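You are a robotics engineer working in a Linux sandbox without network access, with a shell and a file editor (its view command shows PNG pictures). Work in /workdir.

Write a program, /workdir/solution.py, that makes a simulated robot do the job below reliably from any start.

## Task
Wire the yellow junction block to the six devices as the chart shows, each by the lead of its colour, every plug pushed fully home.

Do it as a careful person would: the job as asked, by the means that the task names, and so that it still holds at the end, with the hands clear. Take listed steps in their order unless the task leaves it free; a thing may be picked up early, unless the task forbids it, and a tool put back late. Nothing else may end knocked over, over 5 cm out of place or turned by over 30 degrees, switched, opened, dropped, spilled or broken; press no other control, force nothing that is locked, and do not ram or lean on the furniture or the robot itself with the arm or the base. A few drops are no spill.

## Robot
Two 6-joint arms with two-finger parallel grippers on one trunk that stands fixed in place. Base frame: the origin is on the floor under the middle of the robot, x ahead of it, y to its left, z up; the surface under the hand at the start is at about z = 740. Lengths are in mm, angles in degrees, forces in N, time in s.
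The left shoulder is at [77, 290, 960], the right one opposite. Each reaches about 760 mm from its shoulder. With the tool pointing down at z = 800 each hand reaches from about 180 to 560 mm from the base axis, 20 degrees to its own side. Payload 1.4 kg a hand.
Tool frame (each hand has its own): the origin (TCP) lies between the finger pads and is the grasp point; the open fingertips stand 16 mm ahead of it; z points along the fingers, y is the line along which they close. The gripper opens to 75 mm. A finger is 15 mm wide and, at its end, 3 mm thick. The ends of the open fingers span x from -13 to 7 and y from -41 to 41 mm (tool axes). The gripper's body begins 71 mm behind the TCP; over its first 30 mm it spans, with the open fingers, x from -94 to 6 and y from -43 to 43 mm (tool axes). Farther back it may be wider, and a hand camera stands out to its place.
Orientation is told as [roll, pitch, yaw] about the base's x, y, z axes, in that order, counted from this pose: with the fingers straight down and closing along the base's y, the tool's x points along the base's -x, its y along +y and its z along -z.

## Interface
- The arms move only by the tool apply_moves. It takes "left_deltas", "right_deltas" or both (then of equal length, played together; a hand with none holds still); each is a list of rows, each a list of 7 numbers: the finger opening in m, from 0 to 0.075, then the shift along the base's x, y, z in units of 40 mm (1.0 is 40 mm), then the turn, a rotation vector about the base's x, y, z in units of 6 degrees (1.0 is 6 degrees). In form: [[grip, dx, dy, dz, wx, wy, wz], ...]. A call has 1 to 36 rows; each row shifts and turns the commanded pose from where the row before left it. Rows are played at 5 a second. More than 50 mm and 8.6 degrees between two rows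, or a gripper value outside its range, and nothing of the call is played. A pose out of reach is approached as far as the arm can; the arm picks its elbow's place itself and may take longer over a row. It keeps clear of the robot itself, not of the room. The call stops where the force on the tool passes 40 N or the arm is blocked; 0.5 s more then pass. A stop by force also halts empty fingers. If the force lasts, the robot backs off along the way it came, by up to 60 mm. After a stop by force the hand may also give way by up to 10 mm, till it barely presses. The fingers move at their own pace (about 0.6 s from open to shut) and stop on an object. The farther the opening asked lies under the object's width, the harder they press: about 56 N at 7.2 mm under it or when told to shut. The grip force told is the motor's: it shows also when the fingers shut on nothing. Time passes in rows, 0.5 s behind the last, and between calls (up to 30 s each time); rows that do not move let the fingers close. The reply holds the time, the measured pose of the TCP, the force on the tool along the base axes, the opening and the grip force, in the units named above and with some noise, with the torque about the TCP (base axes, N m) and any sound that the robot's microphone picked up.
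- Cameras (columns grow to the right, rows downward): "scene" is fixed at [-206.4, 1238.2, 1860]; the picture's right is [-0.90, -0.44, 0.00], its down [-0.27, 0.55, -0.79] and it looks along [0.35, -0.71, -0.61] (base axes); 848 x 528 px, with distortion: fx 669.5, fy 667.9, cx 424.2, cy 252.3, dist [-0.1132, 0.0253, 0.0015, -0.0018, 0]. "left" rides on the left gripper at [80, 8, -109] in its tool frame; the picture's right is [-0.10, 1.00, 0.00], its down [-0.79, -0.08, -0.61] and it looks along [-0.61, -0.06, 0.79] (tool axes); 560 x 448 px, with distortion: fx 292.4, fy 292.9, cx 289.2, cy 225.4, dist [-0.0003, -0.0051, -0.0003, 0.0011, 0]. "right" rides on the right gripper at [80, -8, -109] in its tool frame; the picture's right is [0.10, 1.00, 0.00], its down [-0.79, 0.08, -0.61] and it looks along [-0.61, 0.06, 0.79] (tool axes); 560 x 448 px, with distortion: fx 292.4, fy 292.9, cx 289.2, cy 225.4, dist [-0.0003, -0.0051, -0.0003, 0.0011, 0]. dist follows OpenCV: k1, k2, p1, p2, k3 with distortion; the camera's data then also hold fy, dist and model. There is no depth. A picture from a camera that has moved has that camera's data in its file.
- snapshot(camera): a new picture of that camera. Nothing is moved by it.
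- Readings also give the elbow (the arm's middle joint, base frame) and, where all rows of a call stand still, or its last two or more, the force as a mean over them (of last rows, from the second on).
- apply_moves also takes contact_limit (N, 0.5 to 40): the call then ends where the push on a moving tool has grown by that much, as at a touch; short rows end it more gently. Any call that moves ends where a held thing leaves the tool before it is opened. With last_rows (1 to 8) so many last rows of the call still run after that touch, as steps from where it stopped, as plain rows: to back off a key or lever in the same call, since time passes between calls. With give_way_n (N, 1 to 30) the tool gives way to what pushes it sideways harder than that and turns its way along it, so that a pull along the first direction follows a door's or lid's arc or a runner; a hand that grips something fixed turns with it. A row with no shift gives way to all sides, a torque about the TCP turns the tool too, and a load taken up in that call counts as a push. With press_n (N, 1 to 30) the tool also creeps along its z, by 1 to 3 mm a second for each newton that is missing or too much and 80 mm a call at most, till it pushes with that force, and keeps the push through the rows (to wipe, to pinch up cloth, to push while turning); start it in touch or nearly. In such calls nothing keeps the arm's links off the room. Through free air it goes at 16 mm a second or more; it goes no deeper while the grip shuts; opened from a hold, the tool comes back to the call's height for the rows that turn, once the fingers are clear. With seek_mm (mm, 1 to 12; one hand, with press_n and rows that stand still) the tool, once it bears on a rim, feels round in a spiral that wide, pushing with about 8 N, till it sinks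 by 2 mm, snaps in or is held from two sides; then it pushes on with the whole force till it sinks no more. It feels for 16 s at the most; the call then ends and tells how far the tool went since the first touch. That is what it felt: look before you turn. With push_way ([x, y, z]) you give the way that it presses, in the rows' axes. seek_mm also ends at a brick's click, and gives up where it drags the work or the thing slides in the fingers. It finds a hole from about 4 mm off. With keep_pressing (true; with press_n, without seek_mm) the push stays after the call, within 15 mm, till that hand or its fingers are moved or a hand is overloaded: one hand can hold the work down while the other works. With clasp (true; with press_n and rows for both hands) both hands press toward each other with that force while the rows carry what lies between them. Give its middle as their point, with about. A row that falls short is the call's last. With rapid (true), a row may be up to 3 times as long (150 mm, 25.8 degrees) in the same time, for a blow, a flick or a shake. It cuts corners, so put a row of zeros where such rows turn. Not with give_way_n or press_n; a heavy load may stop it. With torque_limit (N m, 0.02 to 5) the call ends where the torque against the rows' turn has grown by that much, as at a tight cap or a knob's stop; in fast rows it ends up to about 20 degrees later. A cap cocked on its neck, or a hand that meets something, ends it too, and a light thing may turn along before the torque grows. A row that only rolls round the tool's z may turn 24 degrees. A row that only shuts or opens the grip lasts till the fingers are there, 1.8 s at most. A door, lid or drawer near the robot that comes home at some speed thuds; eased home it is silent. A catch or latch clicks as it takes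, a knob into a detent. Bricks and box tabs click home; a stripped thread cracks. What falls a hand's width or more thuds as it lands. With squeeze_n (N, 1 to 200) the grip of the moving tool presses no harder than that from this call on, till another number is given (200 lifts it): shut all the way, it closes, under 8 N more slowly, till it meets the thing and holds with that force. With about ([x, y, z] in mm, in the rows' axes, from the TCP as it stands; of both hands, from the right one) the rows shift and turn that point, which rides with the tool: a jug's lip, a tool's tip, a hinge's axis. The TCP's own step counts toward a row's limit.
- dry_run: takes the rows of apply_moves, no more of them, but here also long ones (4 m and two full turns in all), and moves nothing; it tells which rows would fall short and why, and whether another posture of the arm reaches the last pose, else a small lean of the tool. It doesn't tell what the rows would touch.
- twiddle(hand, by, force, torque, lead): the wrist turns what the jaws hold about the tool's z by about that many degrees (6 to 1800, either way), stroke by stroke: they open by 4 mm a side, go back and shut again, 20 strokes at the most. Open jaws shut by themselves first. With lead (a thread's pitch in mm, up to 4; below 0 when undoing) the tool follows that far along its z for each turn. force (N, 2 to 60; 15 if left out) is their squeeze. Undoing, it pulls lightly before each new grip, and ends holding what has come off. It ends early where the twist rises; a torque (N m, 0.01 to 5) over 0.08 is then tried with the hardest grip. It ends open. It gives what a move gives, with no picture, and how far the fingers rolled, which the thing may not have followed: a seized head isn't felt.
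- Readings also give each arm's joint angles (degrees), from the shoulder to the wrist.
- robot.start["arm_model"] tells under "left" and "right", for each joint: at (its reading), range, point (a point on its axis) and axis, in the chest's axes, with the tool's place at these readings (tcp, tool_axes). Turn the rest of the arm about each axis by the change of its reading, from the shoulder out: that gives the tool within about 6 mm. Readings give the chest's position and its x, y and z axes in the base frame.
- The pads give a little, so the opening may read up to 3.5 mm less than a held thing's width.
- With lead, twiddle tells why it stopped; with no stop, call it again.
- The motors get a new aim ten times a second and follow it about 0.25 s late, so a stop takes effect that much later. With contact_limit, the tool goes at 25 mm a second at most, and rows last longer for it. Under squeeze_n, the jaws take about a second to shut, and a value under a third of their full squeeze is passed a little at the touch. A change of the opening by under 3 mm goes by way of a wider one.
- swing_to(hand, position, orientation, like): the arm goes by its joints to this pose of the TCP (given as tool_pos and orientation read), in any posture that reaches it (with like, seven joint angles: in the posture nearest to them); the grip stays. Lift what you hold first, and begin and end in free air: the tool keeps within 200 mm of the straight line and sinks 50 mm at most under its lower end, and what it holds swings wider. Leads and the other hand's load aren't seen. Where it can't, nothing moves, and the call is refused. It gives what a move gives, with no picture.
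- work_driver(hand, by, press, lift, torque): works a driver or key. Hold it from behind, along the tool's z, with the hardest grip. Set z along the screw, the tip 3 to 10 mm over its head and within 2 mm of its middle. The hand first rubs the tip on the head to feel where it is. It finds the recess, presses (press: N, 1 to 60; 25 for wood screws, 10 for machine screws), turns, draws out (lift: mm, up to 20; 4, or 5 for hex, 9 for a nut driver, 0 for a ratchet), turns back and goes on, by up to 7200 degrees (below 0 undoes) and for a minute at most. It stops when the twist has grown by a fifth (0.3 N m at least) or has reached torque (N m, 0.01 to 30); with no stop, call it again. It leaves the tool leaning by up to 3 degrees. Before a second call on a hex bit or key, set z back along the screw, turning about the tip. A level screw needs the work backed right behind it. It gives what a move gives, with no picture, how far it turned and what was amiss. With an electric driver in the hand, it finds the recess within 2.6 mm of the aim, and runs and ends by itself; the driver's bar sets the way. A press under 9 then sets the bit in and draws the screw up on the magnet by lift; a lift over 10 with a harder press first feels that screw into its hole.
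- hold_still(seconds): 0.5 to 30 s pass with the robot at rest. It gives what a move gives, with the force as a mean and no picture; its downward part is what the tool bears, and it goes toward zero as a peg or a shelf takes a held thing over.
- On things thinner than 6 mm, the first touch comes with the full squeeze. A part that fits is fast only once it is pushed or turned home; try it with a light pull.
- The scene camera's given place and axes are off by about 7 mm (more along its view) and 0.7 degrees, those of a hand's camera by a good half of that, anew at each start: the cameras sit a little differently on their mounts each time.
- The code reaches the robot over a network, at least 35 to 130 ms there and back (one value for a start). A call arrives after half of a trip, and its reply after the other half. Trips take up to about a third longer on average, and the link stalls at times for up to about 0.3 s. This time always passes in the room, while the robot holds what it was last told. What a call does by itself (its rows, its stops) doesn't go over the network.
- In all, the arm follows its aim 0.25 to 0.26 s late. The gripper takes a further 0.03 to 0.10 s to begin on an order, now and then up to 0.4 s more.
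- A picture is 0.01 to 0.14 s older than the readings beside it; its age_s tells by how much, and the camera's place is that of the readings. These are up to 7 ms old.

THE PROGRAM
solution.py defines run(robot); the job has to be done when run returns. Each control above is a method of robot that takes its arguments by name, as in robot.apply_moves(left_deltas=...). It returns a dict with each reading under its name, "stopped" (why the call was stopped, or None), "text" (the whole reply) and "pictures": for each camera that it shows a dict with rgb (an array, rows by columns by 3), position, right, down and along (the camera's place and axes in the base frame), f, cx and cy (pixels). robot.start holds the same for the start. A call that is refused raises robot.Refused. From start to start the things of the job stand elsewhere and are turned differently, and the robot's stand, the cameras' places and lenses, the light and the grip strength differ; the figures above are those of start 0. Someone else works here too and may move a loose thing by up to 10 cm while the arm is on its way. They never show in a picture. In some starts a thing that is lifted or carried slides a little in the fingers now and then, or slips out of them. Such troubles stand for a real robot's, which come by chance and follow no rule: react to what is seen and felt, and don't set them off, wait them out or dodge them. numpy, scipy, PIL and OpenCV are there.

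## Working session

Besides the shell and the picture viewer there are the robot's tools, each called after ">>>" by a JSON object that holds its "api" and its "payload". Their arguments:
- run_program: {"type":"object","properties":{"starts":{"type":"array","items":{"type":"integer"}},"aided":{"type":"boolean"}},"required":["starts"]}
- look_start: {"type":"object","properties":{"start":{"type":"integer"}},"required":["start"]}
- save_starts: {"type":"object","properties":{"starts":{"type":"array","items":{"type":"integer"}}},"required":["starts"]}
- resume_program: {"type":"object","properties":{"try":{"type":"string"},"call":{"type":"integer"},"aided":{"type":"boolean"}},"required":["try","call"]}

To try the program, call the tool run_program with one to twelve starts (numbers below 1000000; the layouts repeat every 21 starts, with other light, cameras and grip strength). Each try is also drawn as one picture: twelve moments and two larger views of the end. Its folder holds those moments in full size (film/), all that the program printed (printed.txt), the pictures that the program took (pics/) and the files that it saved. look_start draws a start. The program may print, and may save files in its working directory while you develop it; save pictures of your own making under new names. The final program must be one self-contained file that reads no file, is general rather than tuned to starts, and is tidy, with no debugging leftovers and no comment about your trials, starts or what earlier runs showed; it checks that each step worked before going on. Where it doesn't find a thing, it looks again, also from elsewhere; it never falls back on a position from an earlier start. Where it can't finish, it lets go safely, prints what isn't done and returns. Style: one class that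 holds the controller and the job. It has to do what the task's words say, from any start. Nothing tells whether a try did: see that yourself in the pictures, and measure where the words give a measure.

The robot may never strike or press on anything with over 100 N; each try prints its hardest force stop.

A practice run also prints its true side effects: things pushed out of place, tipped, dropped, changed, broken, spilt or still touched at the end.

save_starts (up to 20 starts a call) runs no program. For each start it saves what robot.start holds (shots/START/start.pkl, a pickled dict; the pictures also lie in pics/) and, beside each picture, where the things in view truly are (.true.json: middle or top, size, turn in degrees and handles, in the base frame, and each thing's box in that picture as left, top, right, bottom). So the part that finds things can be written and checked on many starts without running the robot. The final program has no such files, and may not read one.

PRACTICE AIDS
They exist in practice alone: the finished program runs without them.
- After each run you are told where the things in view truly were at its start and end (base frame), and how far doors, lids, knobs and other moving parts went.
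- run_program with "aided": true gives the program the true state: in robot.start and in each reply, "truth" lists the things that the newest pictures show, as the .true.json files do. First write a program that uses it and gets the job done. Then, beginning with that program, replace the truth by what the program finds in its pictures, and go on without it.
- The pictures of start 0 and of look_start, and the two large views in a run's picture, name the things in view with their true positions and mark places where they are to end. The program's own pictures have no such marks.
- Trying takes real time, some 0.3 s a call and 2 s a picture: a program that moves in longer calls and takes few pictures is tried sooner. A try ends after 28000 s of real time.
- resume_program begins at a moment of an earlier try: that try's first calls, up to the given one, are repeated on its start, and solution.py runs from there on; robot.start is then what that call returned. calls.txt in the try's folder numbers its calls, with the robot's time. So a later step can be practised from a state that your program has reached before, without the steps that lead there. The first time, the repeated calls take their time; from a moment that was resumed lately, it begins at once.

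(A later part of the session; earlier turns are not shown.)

```bash
cd /workdir && sed -n 1000,1490p solution.py
```

```text
        points = grid(corner, cell * Y, cell * X, 240, 90)
        total, weight = 0.003, 0.01
        for sight in self.sights:
            others = np.clip(sight.solid - cv2.dilate(sight.shares[colour], np.ones((5, 5), np.uint8)), 0, 1)
            shown = seen_at(sight, np.where(sight.on_bench, others, np.nan), points)
            near = np.isfinite(shown) * np.exp(-np.abs(points[..., 1] - sight.camera[1, 3]) / 100)
            total, weight = total + np.nan_to_num(shown) * near, weight + near
        crowd = cv2.GaussianBlur((total / weight).astype(np.float32), (0, 0), 18 / cell)
        return np.nan_to_num(sample(crowd, (spots[None, :, ::-1] - corner[1::-1]) / cell)[0], nan=1)

    # ------------------------------------------------------------ what the arms can do

    def can_reach(self, hand, pose):
        """Whether the joints reach a pose, with the camera clear of the trunk."""
        camera = self.station @ pose @ self.mount(hand)
        return (camera[0, 3] > 205 or pose[2, 3] > 150) and self.posture(hand, pose, 4) is not None

    def overhang(self, sockets, plug):
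        """Whether plugs in these sockets keep the fingers from a lying plug."""
        stubs = np.reshape([self.socket(k) - np.outer((10, 25, 42), X) for k in sockets], (-1, 3))
        x, y, _ = carry(inverse(plug), stubs).T
        return ((-55 < x) & (x < 6) & (np.abs(y) < 31)).any()

    def can_take(self, hand, plug, lean=LEAN):
        """Whether the hand gets down to a plug, clear of the boxes and of the plugs in them."""
        pose = plug @ inverse(held(lean))
        corners = carry(pose, np.vstack([finger_corners(AJAR, side) for side in (1, -1)]))
        edges = corners + np.linspace(0, 1, 8)[:, None, None, None] * (corners[:, None] - corners)
        if ((edges[..., 0] > -3) & (edges[..., 2] < BOX_TOP)).any():
            return False
        return (not self.overhang(self.home, plug)
                and all(self.can_reach(hand, shifted(pose, height * Z)) for height in (0, 110)))

    def grasp_of(self, hand, plug):
        """The plug's pose as the fingers will leave it, for they may come a little askew; or None."""
        return next((pose for pose in (turned(plug, angle) for angle in (0, 10, -10, 20, -20))
                     if self.can_take(hand, pose)), None)

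    def can_plug(self, hand, socket):
        return all(self.can_reach(hand, frame(place=self.socket(socket) + off) @ inverse(held(LEAN)))
                   for off in (5 * X, 40 * Z - 60 * X))

    def handy(self, spot, socket, headings):
        """The share of `headings` at which a plug on `spot` can be taken straight to a socket."""
        return max((np.mean([self.can_take(hand, lying(spot, yaw)) for yaw in headings])
                    for hand in self.pluggers[socket]), default=0)

    def aloft(self, hand, x, y, z, early=0):
        """Pose for a hanging lead: the higher the hand, the more its fingers point up and away."""
        rise = ramp(z, 100, HOIST_Z)
        bearing = heading(carry(self.station, (x, y, z)) - self.arms[hand].model.points[0])
        return tool_pose((x, y, z), LEAN + 85 * rise + early * (1 - rise), min(0.5, 1.5 * rise) * bearing)

    def way_up(self, hand):
        """Poses that hoist a lead. The plug is soon tilted up, so that cables slide off its tail."""
        x, y = self.tool(hand)[:2, 3]
        way = [shifted(self.tool(hand), 25 * Z)]
        for height in (115, 200, 400, HOIST_Z):
            poses = [self.aloft(hand, (x - 130) / 2, y, height, early) for early in (35, 20, 0)]
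            way.append(next((pose for pose in poses if self.can_reach(hand, pose)), poses[-1]))
        return way

    def way_down(self, hand, spot, socket):
        """Poses that lay a hanging lead's lower plug on `spot`, pointing ahead, and end near a socket."""
        x, y = spot
        span = self.sockets[socket] - y
        return [self.aloft(hand, *place) for place in (
            (x + 35, y, HOIST_Z), (x + 35, y, 490), (x - 20, y, 420), (x - 55, y + 0.3 * span, 300),
            (-150, y + 0.8 * span, 170))]

    # ------------------------------------------------------------ handling a lead

    def holding(self, hand):
        return self.arms[hand].grip == 0 and self.reply[hand + "_width"] > 1

    def check_hold(self, hand):
        if not self.holding(hand):
            raise Trouble(f"the lead has slipped out of the {hand} hand")

    def shut_on(self, hand, widths):
        self.set_grip(hand, 0)
        if not widths[0] < self.reply[hand + "_width"] < widths[1]:
            self.set_grip(hand, AJAR)
            raise Trouble(f"the {hand} fingers did not get a clean hold")

    def pinch(self, hand, grasp, lean, widths):
        """Sets the fingers on the bench about `grasp` and shuts them; returns its pose in the tool frame."""
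        pose = grasp @ inverse(held(lean))
        self.go(hand, shifted(pose, 18 * Z), rest=2)
        self.settle(hand, shifted(pose, 18 * Z))
        for limit in (7, 9, 11):
            self.go_by(hand, (pose[2, 3] - 6 - self.tool(hand)[2, 3]) * Z, step=3, contact_limit=limit, rest=2)
            tool = self.tool(hand)
            height = carry(tool, FINGERTIP)[2]
            if height < 9:
                break
        else:
            raise Trouble(f"something is in the way of the {hand} fingers")
        self.shut_on(hand, widths)
        along = (carry(tool, FINGERTIP) - carry(pose, FINGERTIP)) @ grasp[:3, 0]
        lean -= turn_of(pose[:3, :3].T @ tool[:3, :3])[1]
        return held(lean, HOLD_AT + along, height if height > 4 else TOUCH_Z)

    def hover(self, job):
        """Brings the fingers over their place and looks again."""
        pose = job.grasp @ inverse(held(job.lean))
        self.go(job.hand, shifted(pose, 110 * Z), shifted(pose, CARRY_Z * Z), grip=AJAR, rest=2)
        return self.sight(job.hand)

    def take_plug(self, job):
        def distance(pose):
            return np.linalg.norm(middle_of(pose) - middle_of(job.plug))

        plugs = find_plugs(self.hover(job), middle_of(job.plug), 40, [job.colour], may_tilt=True)
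        seen = min((plug.pose for plug in plugs if plug.match > 0.75 and plug.pose[:3, 0] @ job.plug[:3, 0] > 0.8),
                   key=distance, default=None)
        if seen is None or distance(seen) > 20:
            raise Trouble(f"the {job.colour} plug is not where it was seen")
        yaw = heading(seen[:3, 0])
        plug = lying(seen[:3, 3] - 20 * level(yaw), yaw)
        tilt = np.interp(np.degrees(np.arcsin(-seen[2, 0])), *TILT_SCALE)
        return tilted(self.pinch(job.hand, plug @ inverse(job.plug) @ job.grasp, job.lean, PLUG_WIDTHS), tilt)

    def take_cable(self, job):
        points = carry(job.grasp, grid(np.array([-28, -8, 3 - PLUG_RADIUS]), Y, X, 17, 16))
        across = occupied([self.hover(job)], points, job.colour).mean(0)
        if across.max() < 0.5:
            raise Trouble(f"the {job.colour} lead has moved")
        grasp = job.grasp @ frame(place=np.average(np.arange(-8, 9), weights=across ** 2) * Y)
        return self.pinch(job.hand, grasp, job.lean, (1, PLUG_WIDTHS[1]))

    def grip_in_socket(self, hand, socket):
        """Shuts the fingers on the plug in a socket; returns its pose in the tool frame."""
        hold = held(LEAN)
        pose = frame(place=self.socket(socket) + SEAT * X) @ inverse(hold)
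        self.go(hand, shifted(pose, (-40, 0, 90)), shifted(pose, (-10, 0, 30)), grip=AJAR, rest=1)
        self.move(hand, pose, step=4, contact_limit=9, rest=2)
        if np.linalg.norm(gap(self.tool(hand), pose)[0]) > 6:
            raise Trouble(f"something is in the way of the {hand} fingers")
        self.settle(hand, pose)
        self.shut_on(hand, PLUG_WIDTHS)
        return hold

    def take_from_socket(self, job):
        hold = self.grip_in_socket(job.hand, job.source)
        self.pull_out(job.hand, hold, self.socket(job.source))
        self.pushed.remove(job.source)
        self.home.remove(job.source)
        return hold

    def draw(self, hand, *poses):
        """Moves what the hand holds gently; gives up where it is caught twice."""
        for _ in range(2):
            corners = np.array([pose[:3, 3] for pose in (self.tool(hand), *poses)])
            cut_short = self.move(hand, *poses, step=20, contact_limit=10)
            self.check_hold(hand)
            if not cut_short:
                return
            away = np.linalg.norm(corners - self.tool(hand)[:3, 3], axis=1)
            legs = np.diff(corners, axis=0)
            leg = (away[:-1] + away[1:] - np.linalg.norm(legs, axis=1)).argmin()
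            self.go_by(hand, -legs[leg] * min(30, away[leg]) / max(1, np.linalg.norm(legs[leg])), step=15)
            poses = poses[leg:]
        raise Trouble(f"the lead in the {hand} hand is caught")

    def hoist(self, hand, way_down):
        """Draws the held lead out from under the others, and lays it on top of them."""
        *way_up, top = self.way_up(hand)
        self.draw(hand, *way_up, top)
        count = 14 + int(np.linalg.norm(gap(top, way_down[0])[0]) / 30)
        shares = (1 - np.cos(np.linspace(0, np.pi, count)[1:])) / 2
        self.go(hand, *(between(top, way_down[0], share) for share in shares), step=48, rest=6)
        self.go(hand, *way_down[1:3], step=12)
        self.go(hand, *way_down[3:], step=20)
        self.check_hold(hand)

    def carry_to(self, hand, hold, goal):
        """Carries what the hand holds over the leads to above `goal`, clear of the boxes."""
        start, end = (shifted(pose, (min(0, -60 - pose[0, 3]), 0, max(0, CARRY_Z - pose[2, 3])))
                      for pose in (self.tool(hand) @ hold, goal))
        turn = heading(end[:3, 0]) - heading(start[:3, 0])
        halfway = frame(spin(-turn / 2 * Z) @ end[:3, :3], (start[:3, 3] + end[:3, 3]) / 2)
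        way = [start, end] if abs(turn) < 150 else [start, halfway, end]
        self.draw(hand, *(pose @ inverse(hold) for pose in way))

    def put_down(self, job, hold):
        """Lays what the hand holds on a good place; if it is caught on the way, where it is."""
        hand = job.hand
        with suppress(Trouble):
            self.carry_to(hand, hold, self.resting_place(job))
        above = self.tool(hand) @ hold
        pose = lying(middle_of(above), heading(above[:3, 0])) @ inverse(hold)
        self.move(hand, shifted(pose, 18 * Z), step=15)
        self.move(hand, pose, step=4, contact_limit=7)
        self.let_go(hand)

    def let_go(self, hand):
        self.set_grip(hand, max(AJAR, self.arms[hand].grip))
        tool = self.tool(hand)
        back = shifted(tool, -40 * tool[:3, 2])
        way = back, shifted(back, max(0, 120 - back[2, 3]) * Z)
        self.move(hand, *(pose for pose in way if self.posture(hand, pose) is not None))

    # ------------------------------------------------------------ plugging in

    def socket_seen(self, hand, hold, socket):
        """Brings the held plug before a socket; returns where the hand's camera sees that."""
        centre = self.socket(socket)
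        points = grid(centre + (0, 12, 12), -Y / 4, -Z / 4, 97, 97)
        self.go(hand, frame(place=centre - 50 * X) @ inverse(hold), step=15)
        for off in (-34 * X, (-36, 4 * SIDE[hand], -6)):
            self.go(hand, frame(place=centre + off) @ inverse(hold), step=15, rest=2)
            view = self.look(hand)
            hole = find_hole(sample(view.rgb, project(view.lens, self.camera(view), points)), 4, 6)
            if hole is not None:
                return centre - np.r_[0, hole]
        return centre

    def press(self, hand, hold, place, forces, trail=STILL):
        """Pushes the held plug at `place` along x with one force after the other; returns how deep it reads."""
        aims = [self.aim_for(hand, frame(place=place) @ inverse(hold), hold[:3, 3], force) for force in forces]
        self.follow(hand, [shifted(aim, trail) for aim in aims])
        return (self.tool(hand) @ hold)[0, 3]

    def pull_out(self, hand, hold, place):
        for force in range(6, 27, 4):
            depth = self.press(hand, hold, place, [2 - force, -force, -force])
            if depth < -20:
                self.go(hand, frame(place=place - 30 * X) @ inverse(hold))
                return
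        self.press(hand, hold, place, [-12, *PUSH, *EASE_OFF])
        self.let_go(hand)
        raise Trouble(f"the plug in the {hand} hand is stuck")

    def bears_pull(self, hand, hold, place, trail):
        depth = self.press(hand, hold, place, LIGHT_PULL, trail)
        return depth > -14 and "pop" not in self.heard

    def rock(self, hand, hold, place, trail):
        """Tilts a wedged plug to and fro while pushing; returns the hold at which it snaps home, or None."""
        for tilt in ROCKING:
            rocked = tilted(hold, tilt)
            if self.posture(hand, frame(place=place) @ inverse(rocked)) is not None:
                self.press(hand, rocked, place, PUSH[-3:] if tilt else PUSH, trail)
                if "snap" in self.heard:
                    return rocked
        self.press(hand, hold, place, EASE_OFF, trail)
        return None

    def push(self, hand, hold, place):
        """Pushes the held plug in at `place`. It is in if it snaps and bears a light pull."""
        near = frame(place=place - (PIN + 4) * X) @ inverse(hold)
        self.go(hand, near, step=8, rest=2)
        self.settle(hand, near)
        self.check_hold(hand)
        trail = gap(self.aim_for(hand, near), self.arms[hand].aim)[0]
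        self.follow(hand, [shifted(self.aim_for(hand, frame(place=place) @ inverse(hold)), trail)], step=5)
        heard = self.heard
        self.press(hand, hold, place, PUSH, trail)
        seated = hold if "snap" in heard + self.heard else None
        if seated is None and self.bears_pull(hand, hold, place, trail):
            seated = self.rock(hand, hold, place, trail)
        if seated is not None and self.bears_pull(hand, seated, place, trail):
            self.press(hand, seated, place, [-1, *PUSH[:-1], *EASE_OFF], trail)
            return True
        self.pull_out(hand, hold, place)
        return False

    def plug_in(self, hand, hold, socket):
        """Plugs in what the hand holds; a pin that misses the hole is tried a little aside."""
        self.carry_to(hand, hold, frame(place=self.socket(socket)))
        centre = self.socket_seen(hand, hold, socket) + DROOP * Z
        self.pushed.add(socket)
        if not any(self.push(hand, hold, centre + 2.5 * shift) for shift in (STILL, Z, -Z, Y, -Y)):
            self.pushed.remove(socket)
            self.tries.append(("plug", self.socket(socket)))
            raise Trouble(f"the {self.wanted[socket]} plug did not go in")
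        self.let_go(hand)

    def press_home(self, hand, socket):
        """Takes a plug squarely and presses it, for a tug at its lead may have drawn it back unheard.

        It is fully home once it neither snaps nor goes any deeper.
        """
        hold = self.grip_in_socket(hand, socket)
        place = self.socket(socket) + SEAT * X
        trail = gap(self.aim_for(hand, frame(place=place) @ inverse(hold)), self.arms[hand].aim)[0]
        before = (self.tool(hand) @ hold)[0, 3]
        advance = self.press(hand, hold, place, PUSH + EASE_OFF, trail) - before
        if advance < 2 and "snap" not in self.heard:
            self.firm.add(socket)
        self.let_go(hand)

    # ------------------------------------------------------------ choosing what to do

    def tried(self, what, place):
        """How often something has been tried near a place."""
        return sum(own == what and np.linalg.norm(spot[:2] - place[:2]) < 25 for own, spot in self.tries)

    def landing(self, hand, colour):
        """The socket for the held plug and the way down that leave the other plug best placed; or None."""
        choices = []
        for first, second in permutations(self.ends(colour)):
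            if hand in self.pluggers[first]:
                outward = np.sign(self.sockets[second] - self.sockets[first])
                spots = np.array([(x, self.sockets[first] + outward * apart)
                                  for x in (-90, -110, -130) for apart in range(90, 300, 10)])
                costs = (5 * self.crowding(spots, colour) + np.abs(spots[:, 1] - self.sockets[second]) / 1200
                         - spots[:, 0] / 1000 + [0.3 * self.tried(("lay", colour), spot) for spot in spots])
                choices += [(cost, first, second, outward, spot) for cost, spot in zip(costs, spots)]
        best = None
        for cost, first, second, outward, spot in sorted(choices, key=lambda choice: choice[0]):
            if best and cost > best.cost:
                break
            way = self.way_down(hand, spot, first)
            if all(self.can_reach(hand, pose) for pose in way):
                cost += 2 * (1 - self.handy(spot + (10, 0), second, (0, 25 * outward, 45 * outward)))
                if best is None or cost < best.cost:
                    best = SimpleNamespace(cost=cost, socket=first, spot=spot, way=way)
        return best

    def resting_place(self, job):
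        """A clear place for what the hand holds, from which it is easily taken to its socket."""
        sockets = self.missing(job.colour)
        anchors = [self.socket(socket)[:2] for socket in self.ends(job.colour) if socket not in sockets]
        nearest = min(sockets, key=lambda socket: abs(self.sockets[socket] - self.tool(job.hand)[1, 3]))
        spots = np.array([(x, y) for x in range(-160, -60, 20) for y in range(-360, 400, 20)], float)
        costs = (5 * self.crowding(spots, job.colour) + [0.3 * self.tried(("lay", job.colour), spot) for spot in spots]
                 + np.linalg.norm(spots - (-90, self.sockets[nearest]), axis=1) / 400)
        choices = [(cost + abs(yaw) / 60, spot, yaw) for cost, spot in zip(costs, spots) for yaw in range(-90, 91, 30)
                   if all(np.linalg.norm(spot - anchor) < CABLE - 80 for anchor in anchors)]
        best, least = job.grasp, np.inf
        for cost, spot, yaw in sorted(choices, key=lambda choice: choice[0]):
            if cost > least:
                break
            if self.can_take(job.hand, lying(spot, yaw), job.lean):
                cost += 2 * (1 - max(self.handy(spot, socket, (yaw - 35, yaw, yaw + 35)) for socket in sockets))
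                if cost < least:
                    best, least = lying(spot, yaw), cost
        self.tries.append((("lay", job.colour), middle_of(best)))
        return best

    def hindrance(self, plugs):
        """For each loose lead: how much more the later ones get buried, at best, if it is the next."""
        def cover(colour, plug):
            loop = loop_between(*(self.sockets[k] for k in self.ends(colour)))
            body = carry(plug.pose, np.outer((-45, -30, -15, 0), X))[:, None, :2]
            return max(self.overhang(self.ends(colour), plug.pose),
                       0.8 * np.exp(-(np.linalg.norm(loop - body, axis=2).min() / 25) ** 2))

        colours = list({plug.colour: None for plug in plugs if len(self.missing(plug.colour)) == 2})
        free = np.array([[1 - cover(colour, plug) for plug in plugs] for colour in colours])
        now = np.array([1 - max(self.overhang(self.home, plug.pose), 0.7 * min(1, plug.obstruction)) for plug in plugs])
        least = {}
        for order in permutations(range(len(colours))) if colours else ():
            cost = 0.0
            for place, k in enumerate(order[1:], 1):
                buried = 1 - (now * free[list(order[:place])].prod(0))[[plug.colour == colours[k] for plug in plugs]]
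                cost += 0.1 * buried.sum() + buried.prod() + 2 * buried.prod() ** 4
            least[colours[order[0]]] = min(cost, least.get(colours[order[0]], cost))
        return {colour: cost - min(least.values()) for colour, cost in least.items()}

    def job(self, take, colour, hand, grasp, cost, landing=None, **details):
        """One step: take hold, hoist the lead if there is a landing, then plug in if there is a socket, else lay down.

        A half-wired lead comes first, and what has failed before gets dearer.
        """
        cost += (self.tried(("take", colour), middle_of(grasp)) - 5 * (len(self.missing(colour)) == 1)
                 - SIDE[hand] * grasp[1, 3] / 5000 + (landing.cost if landing else 0))
        details = {"lean": LEAN, "socket": landing and landing.socket, "rescue": True, **details}
        if details["socket"] is not None:
            cost += self.tried("plug", self.socket(details["socket"]))
        return SimpleNamespace(take=take, colour=colour, hand=hand, grasp=grasp, cost=cost, landing=landing, **details)

    def plug_jobs(self, plugs, landing):
        """Steps that take a lying plug to its socket, or only to a better place."""
        for plug, hand in product(plugs, SIDE):
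            colour, sockets = plug.colour, self.missing(plug.colour)
            job = partial(self.job, self.take_plug, colour, hand, plug=plug.pose)
            grasp = self.grasp_of(hand, plug.pose)
            steep = grasp is None
            grasp, lack = between_plugs(plug.pose if steep else grasp, plugs)
            cost = 3 * plug.obstruction + lack / 3
            if steep:
                if self.can_take(hand, grasp, STEEP):
                    yield job(grasp, cost + 2.4, lean=STEEP)
            elif len(sockets) == 1 and hand in self.pluggers[sockets[0]]:
                yield job(grasp, cost, socket=sockets[0], rescue=False)
            elif len(sockets) == 2 and landing(hand, colour):
                yield job(grasp, cost, landing(hand, colour), rescue=False)
            else:
                yield job(grasp, cost + 2.2)

    def socket_jobs(self, landing):
        """Steps that pull the plug of a half-wired lead out again, to hoist the lead anew."""
        for socket in self.home:
            colour = self.wanted[socket]
            for hand in self.pluggers[socket]:
                if self.missing(colour) and landing(hand, colour):
                    yield self.job(self.take_from_socket, colour, hand, frame(place=self.socket(socket)), 2.0,
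                                   landing(hand, colour), source=socket)

    def cable_jobs(self, landing):
        """Steps that take a loose lead by its cable and lay it out anew."""
        for colour in COLOURS:
            for piece in cable_pieces(self.sights, colour) if len(self.missing(colour)) == 2 else ():
                for hand in SIDE:
                    lean = next((lean for lean in (LEAN, STEEP) if self.can_take(hand, piece, lean)), None)
                    if lean:
                        cost = RESCUE + 3 * obstruction(self.sights, piece, colour) + 3 * (not landing(hand, colour))
                        yield self.job(self.take_cable, colour, hand, piece, cost, landing(hand, colour),
                                       lean=lean, socket=None)

    def next_job(self, plugs):
        def cost(job):
            return job.cost + hindrance.get(job.colour, 0)

        hindrance, landing = self.hindrance(plugs), lru_cache(None)(self.landing)
        jobs = [*self.plug_jobs(plugs, landing), *self.socket_jobs(landing)]
        if all(cost(job) > RESCUE for job in jobs):
            jobs += self.cable_jobs(landing)
        return min(jobs, key=cost, default=None)

    # ------------------------------------------------------------ the job

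    def carry_out(self, job):
        self.firm.clear()
        hold = job.take(job)
        try:
            if job.landing:
                self.tries.append((("lay", job.colour), job.landing.spot))
                self.hoist(job.hand, job.landing.way)
            if job.socket is not None:
                self.plug_in(job.hand, hold, job.socket)
        finally:
            if self.holding(job.hand):
                self.put_down(job, hold)

    def attempt(self, hand, step, *arguments):
        """Whether a step works; if it doesn't, the hand lets go."""
        try:
            step(*arguments)
            return True
        except Trouble as trouble:
            print(f"Trying again: {trouble}.")
            self.let_go(hand)
            return False

    def press_all(self, sockets):
        for hand in SIDE:
            for socket in sorted(sockets, key=lambda socket: self.sockets[socket]):
                if hand == max(self.pluggers[socket], key=lambda own: SIDE[own] * self.sockets[socket]):
                    self.tries.append(("press", self.socket(socket)))
                    self.attempt(hand, self.press_home, hand, socket)
            self.park(hand)

    def wire(self):
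        """Looks, does the best step, and looks again, until every plug is pressed home and seen in its socket."""
        thorough = False
        for _ in range(60):
            plugs = self.survey(thorough)
            loose = len(self.wanted) - len(self.home)
            job = self.next_job(plugs)
            thorough = not thorough and loose > 0 and (job is None or job.rescue and len(plugs) < loose)
            if thorough:
                continue
            if job is None:
                unpressed = [k for k in self.home - self.firm if self.tried("press", self.socket(k)) < 4]
                if not unpressed:
                    break
                self.press_all(unpressed)
                continue
            worked = self.attempt(job.hand, self.carry_out, job)
            self.tries += [(("take", job.colour), middle_of(job.grasp))] * (job.rescue + (not worked))

    def work(self):
        try:
            self.prepare()
            self.wire()
        except Trouble as trouble:
            print(f"Stopped: {trouble}.")
            for hand in SIDE:
                with suppress(Trouble):
                    self.let_go(hand)
                    self.park(hand)
        undone = [colour for colour in COLOURS if not self.wanted or set(self.ends(colour)) - (self.home & self.firm)]
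        print(f"Not done: the {', '.join(undone)} lead(s)." if undone else "All six leads are plugged in.")


def run(robot):
    Wiring(robot).work()
```

>>> {"api": "run_program", "payload": {"starts": [312,300,301,305,309,314]}}

```text
start 312: the program ran to its end; ended at 1013 s after 472 calls; force stops 0; side effects: none; picture: runs/022_start312/film.png
truly, at the start (base frame, mm): grey lead middle [335.0, -115.0, 744.0]; grey plug middle [444.0, -25.0, 747.0], turned -62.0 degrees; grey plug middle [467.0, -98.0, 747.0], turned -65.0 degrees; orange lead middle [267.0, 180.0, 744.0]; orange plug middle [403.0, 202.0, 747.0], turned -99.0 degrees; orange plug middle [391.0, 118.0, 747.0], turned -99.0 degrees; green lead middle [262.0, -352.0, 743.0]; green plug middle [372.0, -268.0, 747.0], turned -70.0 degrees; green plug middle [400.0, -347.0, 747.0], turned -70.0 degrees; purple lead middle [275.0, 380.0, 743.0]; purple plug middle [405.0, 428.0, 747.0], turned -87.0 degrees; purple plug middle [409.0, 344.0, 747.0], turned -87.0 degrees; black lead middle [345.0, 125.0, 743.0]; black plug middle [477.0, 166.0, 747.0], turned -90.0 degrees; black plug middle [477.0, 82.0, 747.0], turned -91.0 degrees; yellow lead middle [336.0, -203.0, 744.0]
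truly, at the end (base frame, mm): grey lead middle [430.0, -24.0, 764.0]; grey plug middle [514.0, -166.0, 780.0], turned -90.0 degrees; grey plug middle [514.0, 120.0, 780.0], turned -89.0 degrees; orange lead middle [408.0, 230.0, 758.0]; orange plug middle [514.0, 82.0, 780.0], turned -90.0 degrees; orange plug middle [514.0, 370.0, 780.0], turned 90.0 degrees; green lead middle [396.0, 163.0, 764.0]; green plug middle [514.0, 293.0, 781.0], turned -90.0 degrees; green plug middle [514.0, 44.0, 780.0], turned -90.0 degrees; purple lead middle [399.0, 122.0, 771.0]; purple plug middle [514.0, 6.0, 780.0], turned -90.0 degrees; purple plug middle [514.0, 216.0, 780.0], turned 89.0 degrees; black lead middle [403.0, -176.0, 763.0]; black plug middle [514.0, -32.0, 780.0], turned -90.0 degrees; black plug middle [514.0, -320.0, 780.0], turned -90.0 degrees; yellow lead middle [388.0, -156.0, 757.0]
All six leads are plugged in.

start 300: the program ran to its end; ended at 1082 s after 516 calls; force stops 0; side effects: none; picture: runs/022_start300/film.png
truly, at the start (base frame, mm): grey lead middle [298.0, -44.0, 745.0]; grey plug middle [357.0, 70.0, 747.0], turned -52.0 degrees; grey plug middle [439.0, 12.0, 747.0], turned -60.0 degrees; orange lead middle [320.0, 274.0, 743.0]; orange plug middle [459.0, 279.0, 747.0], turned -106.0 degrees; orange plug middle [436.0, 198.0, 747.0], turned -106.0 degrees; green lead middle [303.0, -350.0, 743.0]; green plug middle [418.0, -272.0, 747.0], turned -73.0 degrees; green plug middle [442.0, -352.0, 747.0], turned -73.0 degrees; purple lead middle [337.0, 422.0, 743.0]; purple plug middle [476.0, 426.0, 747.0], turned -106.0 degrees; purple plug middle [453.0, 345.0, 747.0], turned -106.0 degrees;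 black lead middle [337.0, 86.0, 743.0]; black plug middle [474.0, 138.0, 747.0], turned -85.0 degrees; black plug middle [461.0, 49.0, 747.0], turned -82.0 degrees; yellow lead middle [295.0, -102.0, 743.0]
truly, at the end (base frame, mm): grey lead middle [407.0, -30.0, 765.0]; grey plug middle [514.0, -166.0, 780.0], turned 91.0 degrees; grey plug middle [514.0, 120.0, 780.0], turned -90.0 degrees; orange lead middle [407.0, 230.0, 763.0]; orange plug middle [514.0, 82.0, 780.0], turned -90.0 degrees; orange plug middle [514.0, 369.0, 780.0], turned 90.0 degrees; green lead middle [396.0, 170.0, 765.0]; green plug middle [514.0, 293.0, 780.0], turned -90.0 degrees; green plug middle [514.0, 44.0, 780.0], turned -90.0 degrees; purple lead middle [391.0, 112.0, 760.0]; purple plug middle [514.0, 216.0, 780.0], turned -89.0 degrees; purple plug middle [514.0, 6.0, 780.0], turned -90.0 degrees; black lead middle [403.0, -176.0, 763.0]; black plug middle [514.0, -32.0, 780.0], turned -90.0 degrees; black plug middle [514.0, -320.0, 780.0], turned -90.0 degrees; yellow lead middle [388.0, -156.0, 755.0]
Trying again: the plug in the right hand is stuck.
All six leads are plugged in.

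start 301: the program ran to its end; ended at 1105 s after 531 calls; force stops 0; side effects: none; picture: runs/022_start301/film.png
truly, at the start (base frame, mm): grey lead middle [293.0, -63.0, 743.0]; grey plug middle [411.0, 10.0, 747.0], turned -76.0 degrees; grey plug middle [432.0, -72.0, 747.0], turned -76.0 degrees; orange lead middle [261.0, 201.0, 743.0]; orange plug middle [380.0, 263.0, 747.0], turned -80.0 degrees; orange plug middle [401.0, 193.0, 747.0], turned -78.0 degrees; green lead middle [308.0, -228.0, 746.0]; green plug middle [443.0, -297.0, 747.0], turned -124.0 degrees; green plug middle [354.0, -349.0, 747.0], turned -138.0 degrees; purple lead middle [256.0, 310.0, 743.0]; purple plug middle [366.0, 401.0, 747.0], turned -62.0 degrees; purple plug middle [386.0, 329.0, 747.0], turned -66.0 degrees; black lead middle [354.0, 132.0, 743.0]; black plug middle [480.0, 200.0, 747.0], turned -86.0 degrees; black plug middle [486.0, 116.0, 747.0], turned -86.0 degrees; yellow lead middle [297.0, -184.0, 743.0]
truly, at the end (base frame, mm): grey lead middle [407.0, -17.0, 765.0]; grey plug middle [513.0, -166.0, 779.0], turned -91.0 degrees; grey plug middle [514.0, 120.0, 780.0], turned 90.0 degrees; orange lead middle [409.0, 230.0, 758.0]; orange plug middle [514.0, 82.0, 780.0], turned -90.0 degrees; orange plug middle [514.0, 370.0, 780.0], turned 89.0 degrees; green lead middle [396.0, 161.0, 765.0]; green plug middle [514.0, 293.0, 780.0], turned -90.0 degrees; green plug middle [514.0, 44.0, 780.0], turned -90.0 degrees; purple lead middle [401.0, 122.0, 771.0]; purple plug middle [514.0, 6.0, 780.0], turned -90.0 degrees; purple plug middle [514.0, 216.0, 780.0], turned 90.0 degrees; black lead middle [404.0, -180.0, 762.0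]; black plug middle [514.0, -32.0, 780.0], turned -90.0 degrees; black plug middle [514.0, -320.0, 780.0], turned -90.0 degrees; yellow lead middle [401.0, -166.0, 770.0]
Trying again: the orange plug did not go in.
All six leads are plugged in.

start 305: the program ran to its end; ended at 1110 s after 503 calls; force stops 0; side effects: none; picture: runs/022_start305/film.png
truly, at the start (base frame, mm): grey lead middle [292.0, -108.0, 745.0]; grey plug middle [380.0, -1.0, 747.0], turned -60.0 degrees; grey plug middle [426.0, -71.0, 747.0], turned -58.0 degrees; orange lead middle [251.0, 193.0, 743.0]; orange plug middle [386.0, 166.0, 747.0], turned -118.0 degrees; orange plug middle [348.0, 92.0, 747.0], turned -117.0 degrees; green lead middle [350.0, -324.0, 743.0]; green plug middle [473.0, -259.0, 747.0], turned -80.0 degrees; green plug middle [488.0, -341.0, 747.0], turned -80.0 degrees; purple lead middle [304.0, 420.0, 743.0]; purple plug middle [437.0, 381.0, 747.0], turned -124.0 degrees; purple plug middle [390.0, 311.0, 747.0], turned -124.0 degrees; black lead middle [350.0, 162.0, 744.0]; black plug middle [488.0, 157.0, 747.0], turned -107.0 degrees; black plug middle [460.0, 78.0, 747.0], turned -111.0 degrees; yellow lead middle [305.0, -159.0, 743.0]
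truly, at the end (base frame, mm): grey lead middle [403.0, -22.0, 763.0]; grey plug middle [514.0, 120.0, 780.0], turned -90.0 degrees; grey plug middle [514.0, -166.0, 780.0], turned -90.0 degrees; orange lead middle [404.0, 226.0, 758.0]; orange plug middle [514.0, 370.0, 780.0], turned -90.0 degrees; orange plug middle [514.0, 82.0, 780.0], turned -90.0 degrees; green lead middle [421.0, 166.0, 763.0]; green plug middle [513.0, 44.0, 779.0], turned -90.0 degrees; green plug middle [514.0, 293.0, 780.0], turned -90.0 degrees; purple lead middle [391.0, 112.0, 760.0]; purple plug middle [514.0, 216.0, 780.0], turned -90.0 degrees; purple plug middle [514.0, 6.0, 780.0], turned -90.0 degrees; black lead middle [407.0, -180.0, 764.0]; black plug middle [514.0, -320.0, 780.0], turned 91.0 degrees; black plug middle [514.0, -32.0, 780.0], turned -90.0 degrees; yellow lead middle [392.0, -170.0, 768.0]
All six leads are plugged in.

start 309: the program ran to its end; ended at 1008 s after 478 calls; force stops 0; side effects: none; picture: runs/022_start309/film.png
truly, at the start (base frame, mm): grey lead middle [333.0, -103.0, 745.0]; grey plug middle [436.0, -10.0, 747.0], turned -62.0 degrees; grey plug middle [468.0, -79.0, 747.0], turned -71.0 degrees; orange lead middle [279.0, 173.0, 744.0]; orange plug middle [420.0, 177.0, 747.0], turned -106.0 degrees; orange plug middle [387.0, 79.0, 747.0], turned -116.0 degrees; green lead middle [270.0, -364.0, 743.0]; green plug middle [380.0, -281.0, 747.0], turned -70.0 degrees; green plug middle [409.0, -360.0, 747.0], turned -70.0 degrees; purple lead middle [294.0, 344.0, 743.0]; purple plug middle [430.0, 316.0, 747.0], turned -119.0 degrees; purple plug middle [389.0, 242.0, 747.0], turned -119.0 degrees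; black lead middle [338.0, 75.0, 743.0]; black plug middle [461.0, 134.0, 747.0], turned -86.0 degrees; black plug middle [477.0, 48.0, 747.0], turned -85.0 degrees; yellow lead middle [345.0, -139.0, 744.0]
truly, at the end (base frame, mm): grey lead middle [402.0, -22.0, 767.0]; grey plug middle [514.0, 120.0, 780.0], turned -90.0 degrees; grey plug middle [514.0, -166.0, 780.0], turned -90.0 degrees; orange lead middle [404.0, 226.0, 760.0]; orange plug middle [514.0, 370.0, 780.0], turned -90.0 degrees; orange plug middle [514.0, 82.0, 780.0], turned -90.0 degrees; green lead middle [396.0, 165.0, 761.0]; green plug middle [514.0, 292.0, 780.0], turned -89.0 degrees; green plug middle [514.0, 44.0, 780.0], turned -90.0 degrees; purple lead middle [400.0, 124.0, 768.0]; purple plug middle [514.0, 6.0, 780.0], turned -90.0 degrees; purple plug middle [514.0, 216.0, 780.0], turned 90.0 degrees; black lead middle [407.0, -180.0, 763.0]; black plug middle [514.0, -320.0, 780.0], turned 91.0 degrees; black plug middle [514.0, -32.0, 780.0], turned -90.0 degrees; yellow lead middle [392.0, -169.0, 769.0]
All six leads are plugged in.

start 314: the program ran to its end; ended at 1029 s after 482 calls; force stops 0; side effects: none; picture: runs/022_start314/film.png
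truly, at the start (base frame, mm): grey lead middle [277.0, -9.0, 743.0]; grey plug middle [381.0, 83.0, 747.0], turned -68.0 degrees; grey plug middle [417.0, -2.0, 747.0], turned -71.0 degrees; orange lead middle [292.0, 237.0, 744.0]; orange plug middle [413.0, 302.0, 747.0], turned -86.0 degrees; orange plug middle [431.0, 209.0, 747.0], turned -82.0 degrees; green lead middle [266.0, -378.0, 741.0]; green plug middle [362.0, -278.0, 747.0], turned -61.0 degrees; green plug middle [402.0, -352.0, 747.0], turned -61.0 degrees; purple lead middle [319.0, 328.0, 744.0]; purple plug middle [421.0, 415.0, 747.0], turned -65.0 degrees; purple plug middle [461.0, 342.0, 747.0], turned -71.0 degrees; black lead middle [320.0, 99.0, 744.0]; black plug middle [474.0, 151.0, 747.0], turned -84.0 degrees; black plug middle [424.0, 20.0, 747.0], turned -96.0 degrees; yellow lead middle [292.0, -135.0, 743.0]
truly, at the end (base frame, mm): grey lead middle [403.0, -23.0, 759.0]; grey plug middle [514.0, 119.0, 780.0], turned -89.0 degrees; grey plug middle [514.0, -166.0, 779.0], turned -91.0 degrees; orange lead middle [404.0, 225.0, 760.0]; orange plug middle [514.0, 369.0, 780.0], turned -89.0 degrees; orange plug middle [514.0, 82.0, 780.0], turned -90.0 degrees; green lead middle [396.0, 162.0, 762.0]; green plug middle [514.0, 292.0, 780.0], turned -89.0 degrees; green plug middle [514.0, 43.0, 780.0], turned -89.0 degrees; purple lead middle [398.0, 123.0, 771.0]; purple plug middle [514.0, 6.0, 780.0], turned -91.0 degrees; purple plug middle [514.0, 215.0, 780.0], turned 91.0 degrees; black lead middle [406.0, -181.0, 769.0]; black plug middle [514.0, -320.0, 780.0], turned 90.0 degrees; black plug middle [514.0, -32.0, 780.0], turned -90.0 degrees; yellow lead middle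 [388.0, -156.0, 758.0]
All six leads are plugged in.
```

```bash
cd /workdir && ls runs | tail -8 && ls runs/022_start312 runs/022_start312/film && md5sum solution.py && for s in 312 300 301 305 309 314; do echo == $s; cat runs/022_start$s/printed.txt | tail -5; done
```

```text
021_start203
021_start207
022_start300
022_start301
022_start305
022_start309
022_start312
022_start314
runs/022_start312:
calls.txt
film
film.png
pics
printed.txt
solution.py

runs/022_start312/film:
00_0s.png
01_23s.png
02_62s.png
03_89s.png
04_158s.png
05_198s.png
06_299s.png
07_388s.png
08_555s.png
09_691s.png
10_922s.png
11_1013s.png
b0ccd74f3cb52e594218a4be6a17b997  solution.py
== 312
All six leads are plugged in.
== 300
Trying again: the plug in the right hand is stuck.
All six leads are plugged in.
== 301
Trying again: the orange plug did not go in.
All six leads are plugged in.
== 305
All six leads are plugged in.
== 309
All six leads are plugged in.
== 314
All six leads are plugged in.
```

View /workdir/runs/022_start312/film.png

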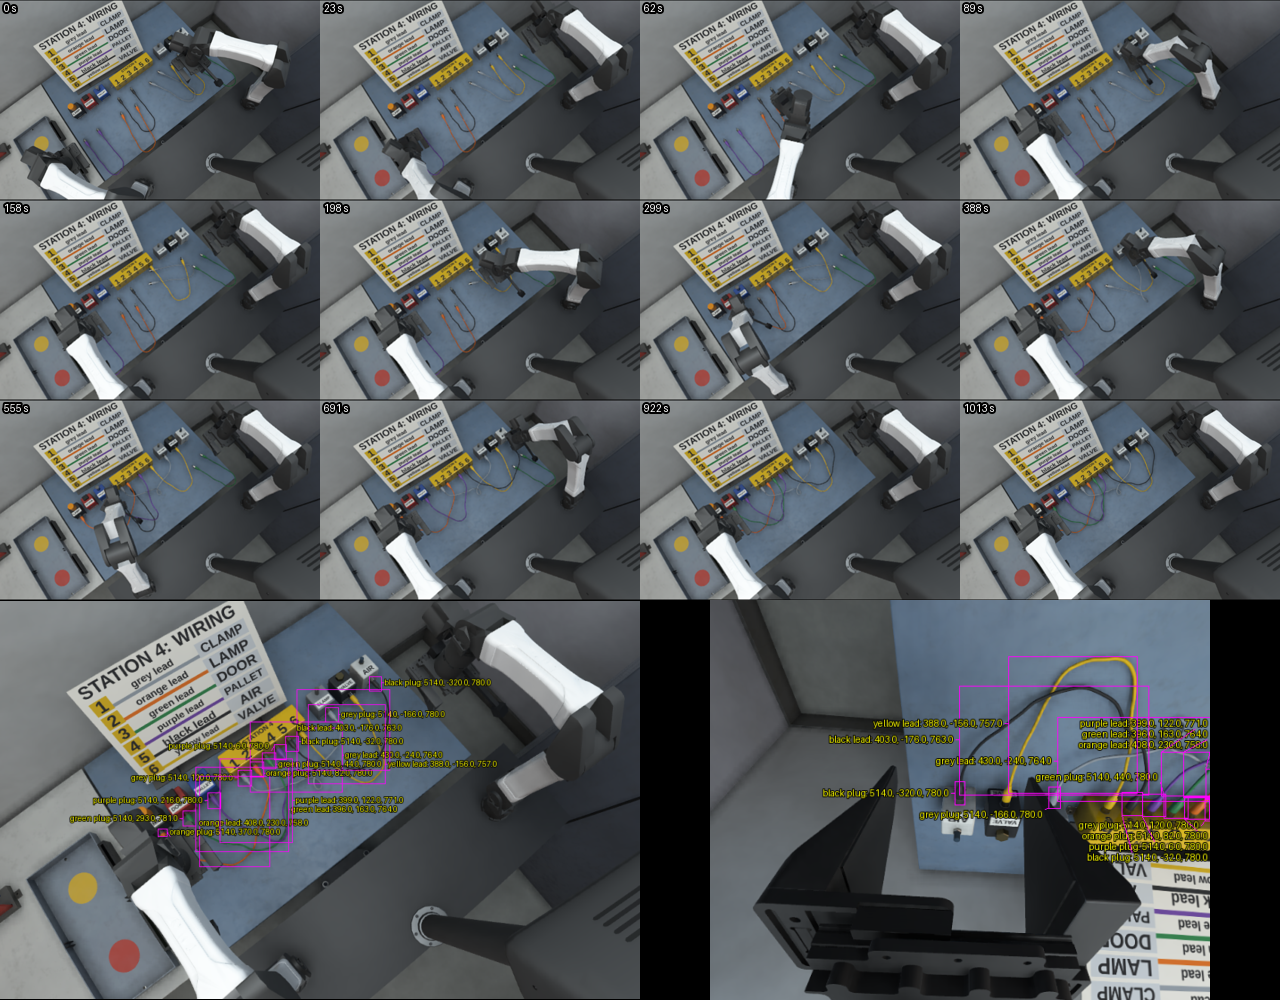

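```bash
cd /workdir && ls runs/022_start312/pics | tail -12 && cat runs/022_start312/pics/$(ls runs/022_start312/pics | grep json | tail -3 | head -1) | head -c 900; echo; tail -12 runs/022_start312/calls.txt | cut -c1-200
```

```text
427_left.json
427_left.png
428_right.json
428_right.png
516_left.json
516_left.png
519_right.json
519_right.png
521_left.json
521_left.png
522_right.json
522_right.png
{"position": [236.5, -120.2, 991.2], "right": [-0.1344, 0.9893, -0.057], "down": [0.5967, 0.1268, 0.7924], "along": [0.7911, 0.0725, -0.6074], "f": 292.4, "cx": 289.2, "cy": 225.4, "fy": 292.9, "dist": [-0.0003, -0.0051, -0.0003, 0.0011, 0], "model": "radial", "age_s": 0.029}
461 997.2 s apply_moves
462 998.1 s apply_moves
463 999.6 s apply_moves
464 1003.4 s apply_moves
465 1005.5 s apply_moves
466 1005.6 s snapshot
467 1007.9 s apply_moves
468 1010.5 s apply_moves
469 1010.5 s snapshot
470 1013.2 s apply_moves
471 1013.2 s snapshot
472 1013.4 s snapshot
```

```bash
cd /workdir && cat > endview.py <<'EOF'
import sys, glob, cv2, numpy as np
out, runs = sys.argv[1], sys.argv[2:]
tiles=[]
for r in runs:
    f=sorted(glob.glob(f'runs/{r}/pics/*_right.png'), key=lambda p:int(p.split('/')[-1].split('_')[0]))[-2]
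    im=cv2.imread(f)[::-1,::-1]
    im=im[130:330, 20:540]
    im=cv2.resize(im,None,fx=1.5,fy=1.5,interpolation=cv2.INTER_CUBIC)
    im=np.ascontiguousarray(im)
    cv2.putText(im,r,(5,18),cv2.FONT_HERSHEY_SIMPLEX,0.6,(255,255,255),2)
    tiles.append(im)
if len(tiles)%2: tiles.append(tiles[0]*0)
cv2.imwrite(out,np.vstack([np.hstack(tiles[i:i+2]) for i in range(0,len(tiles),2)]))
EOF
python3 endview.py tmp/end022.png 022_start312 022_start300 022_start301 022_start305 022_start309 022_start314
```

```text
(no output)
```

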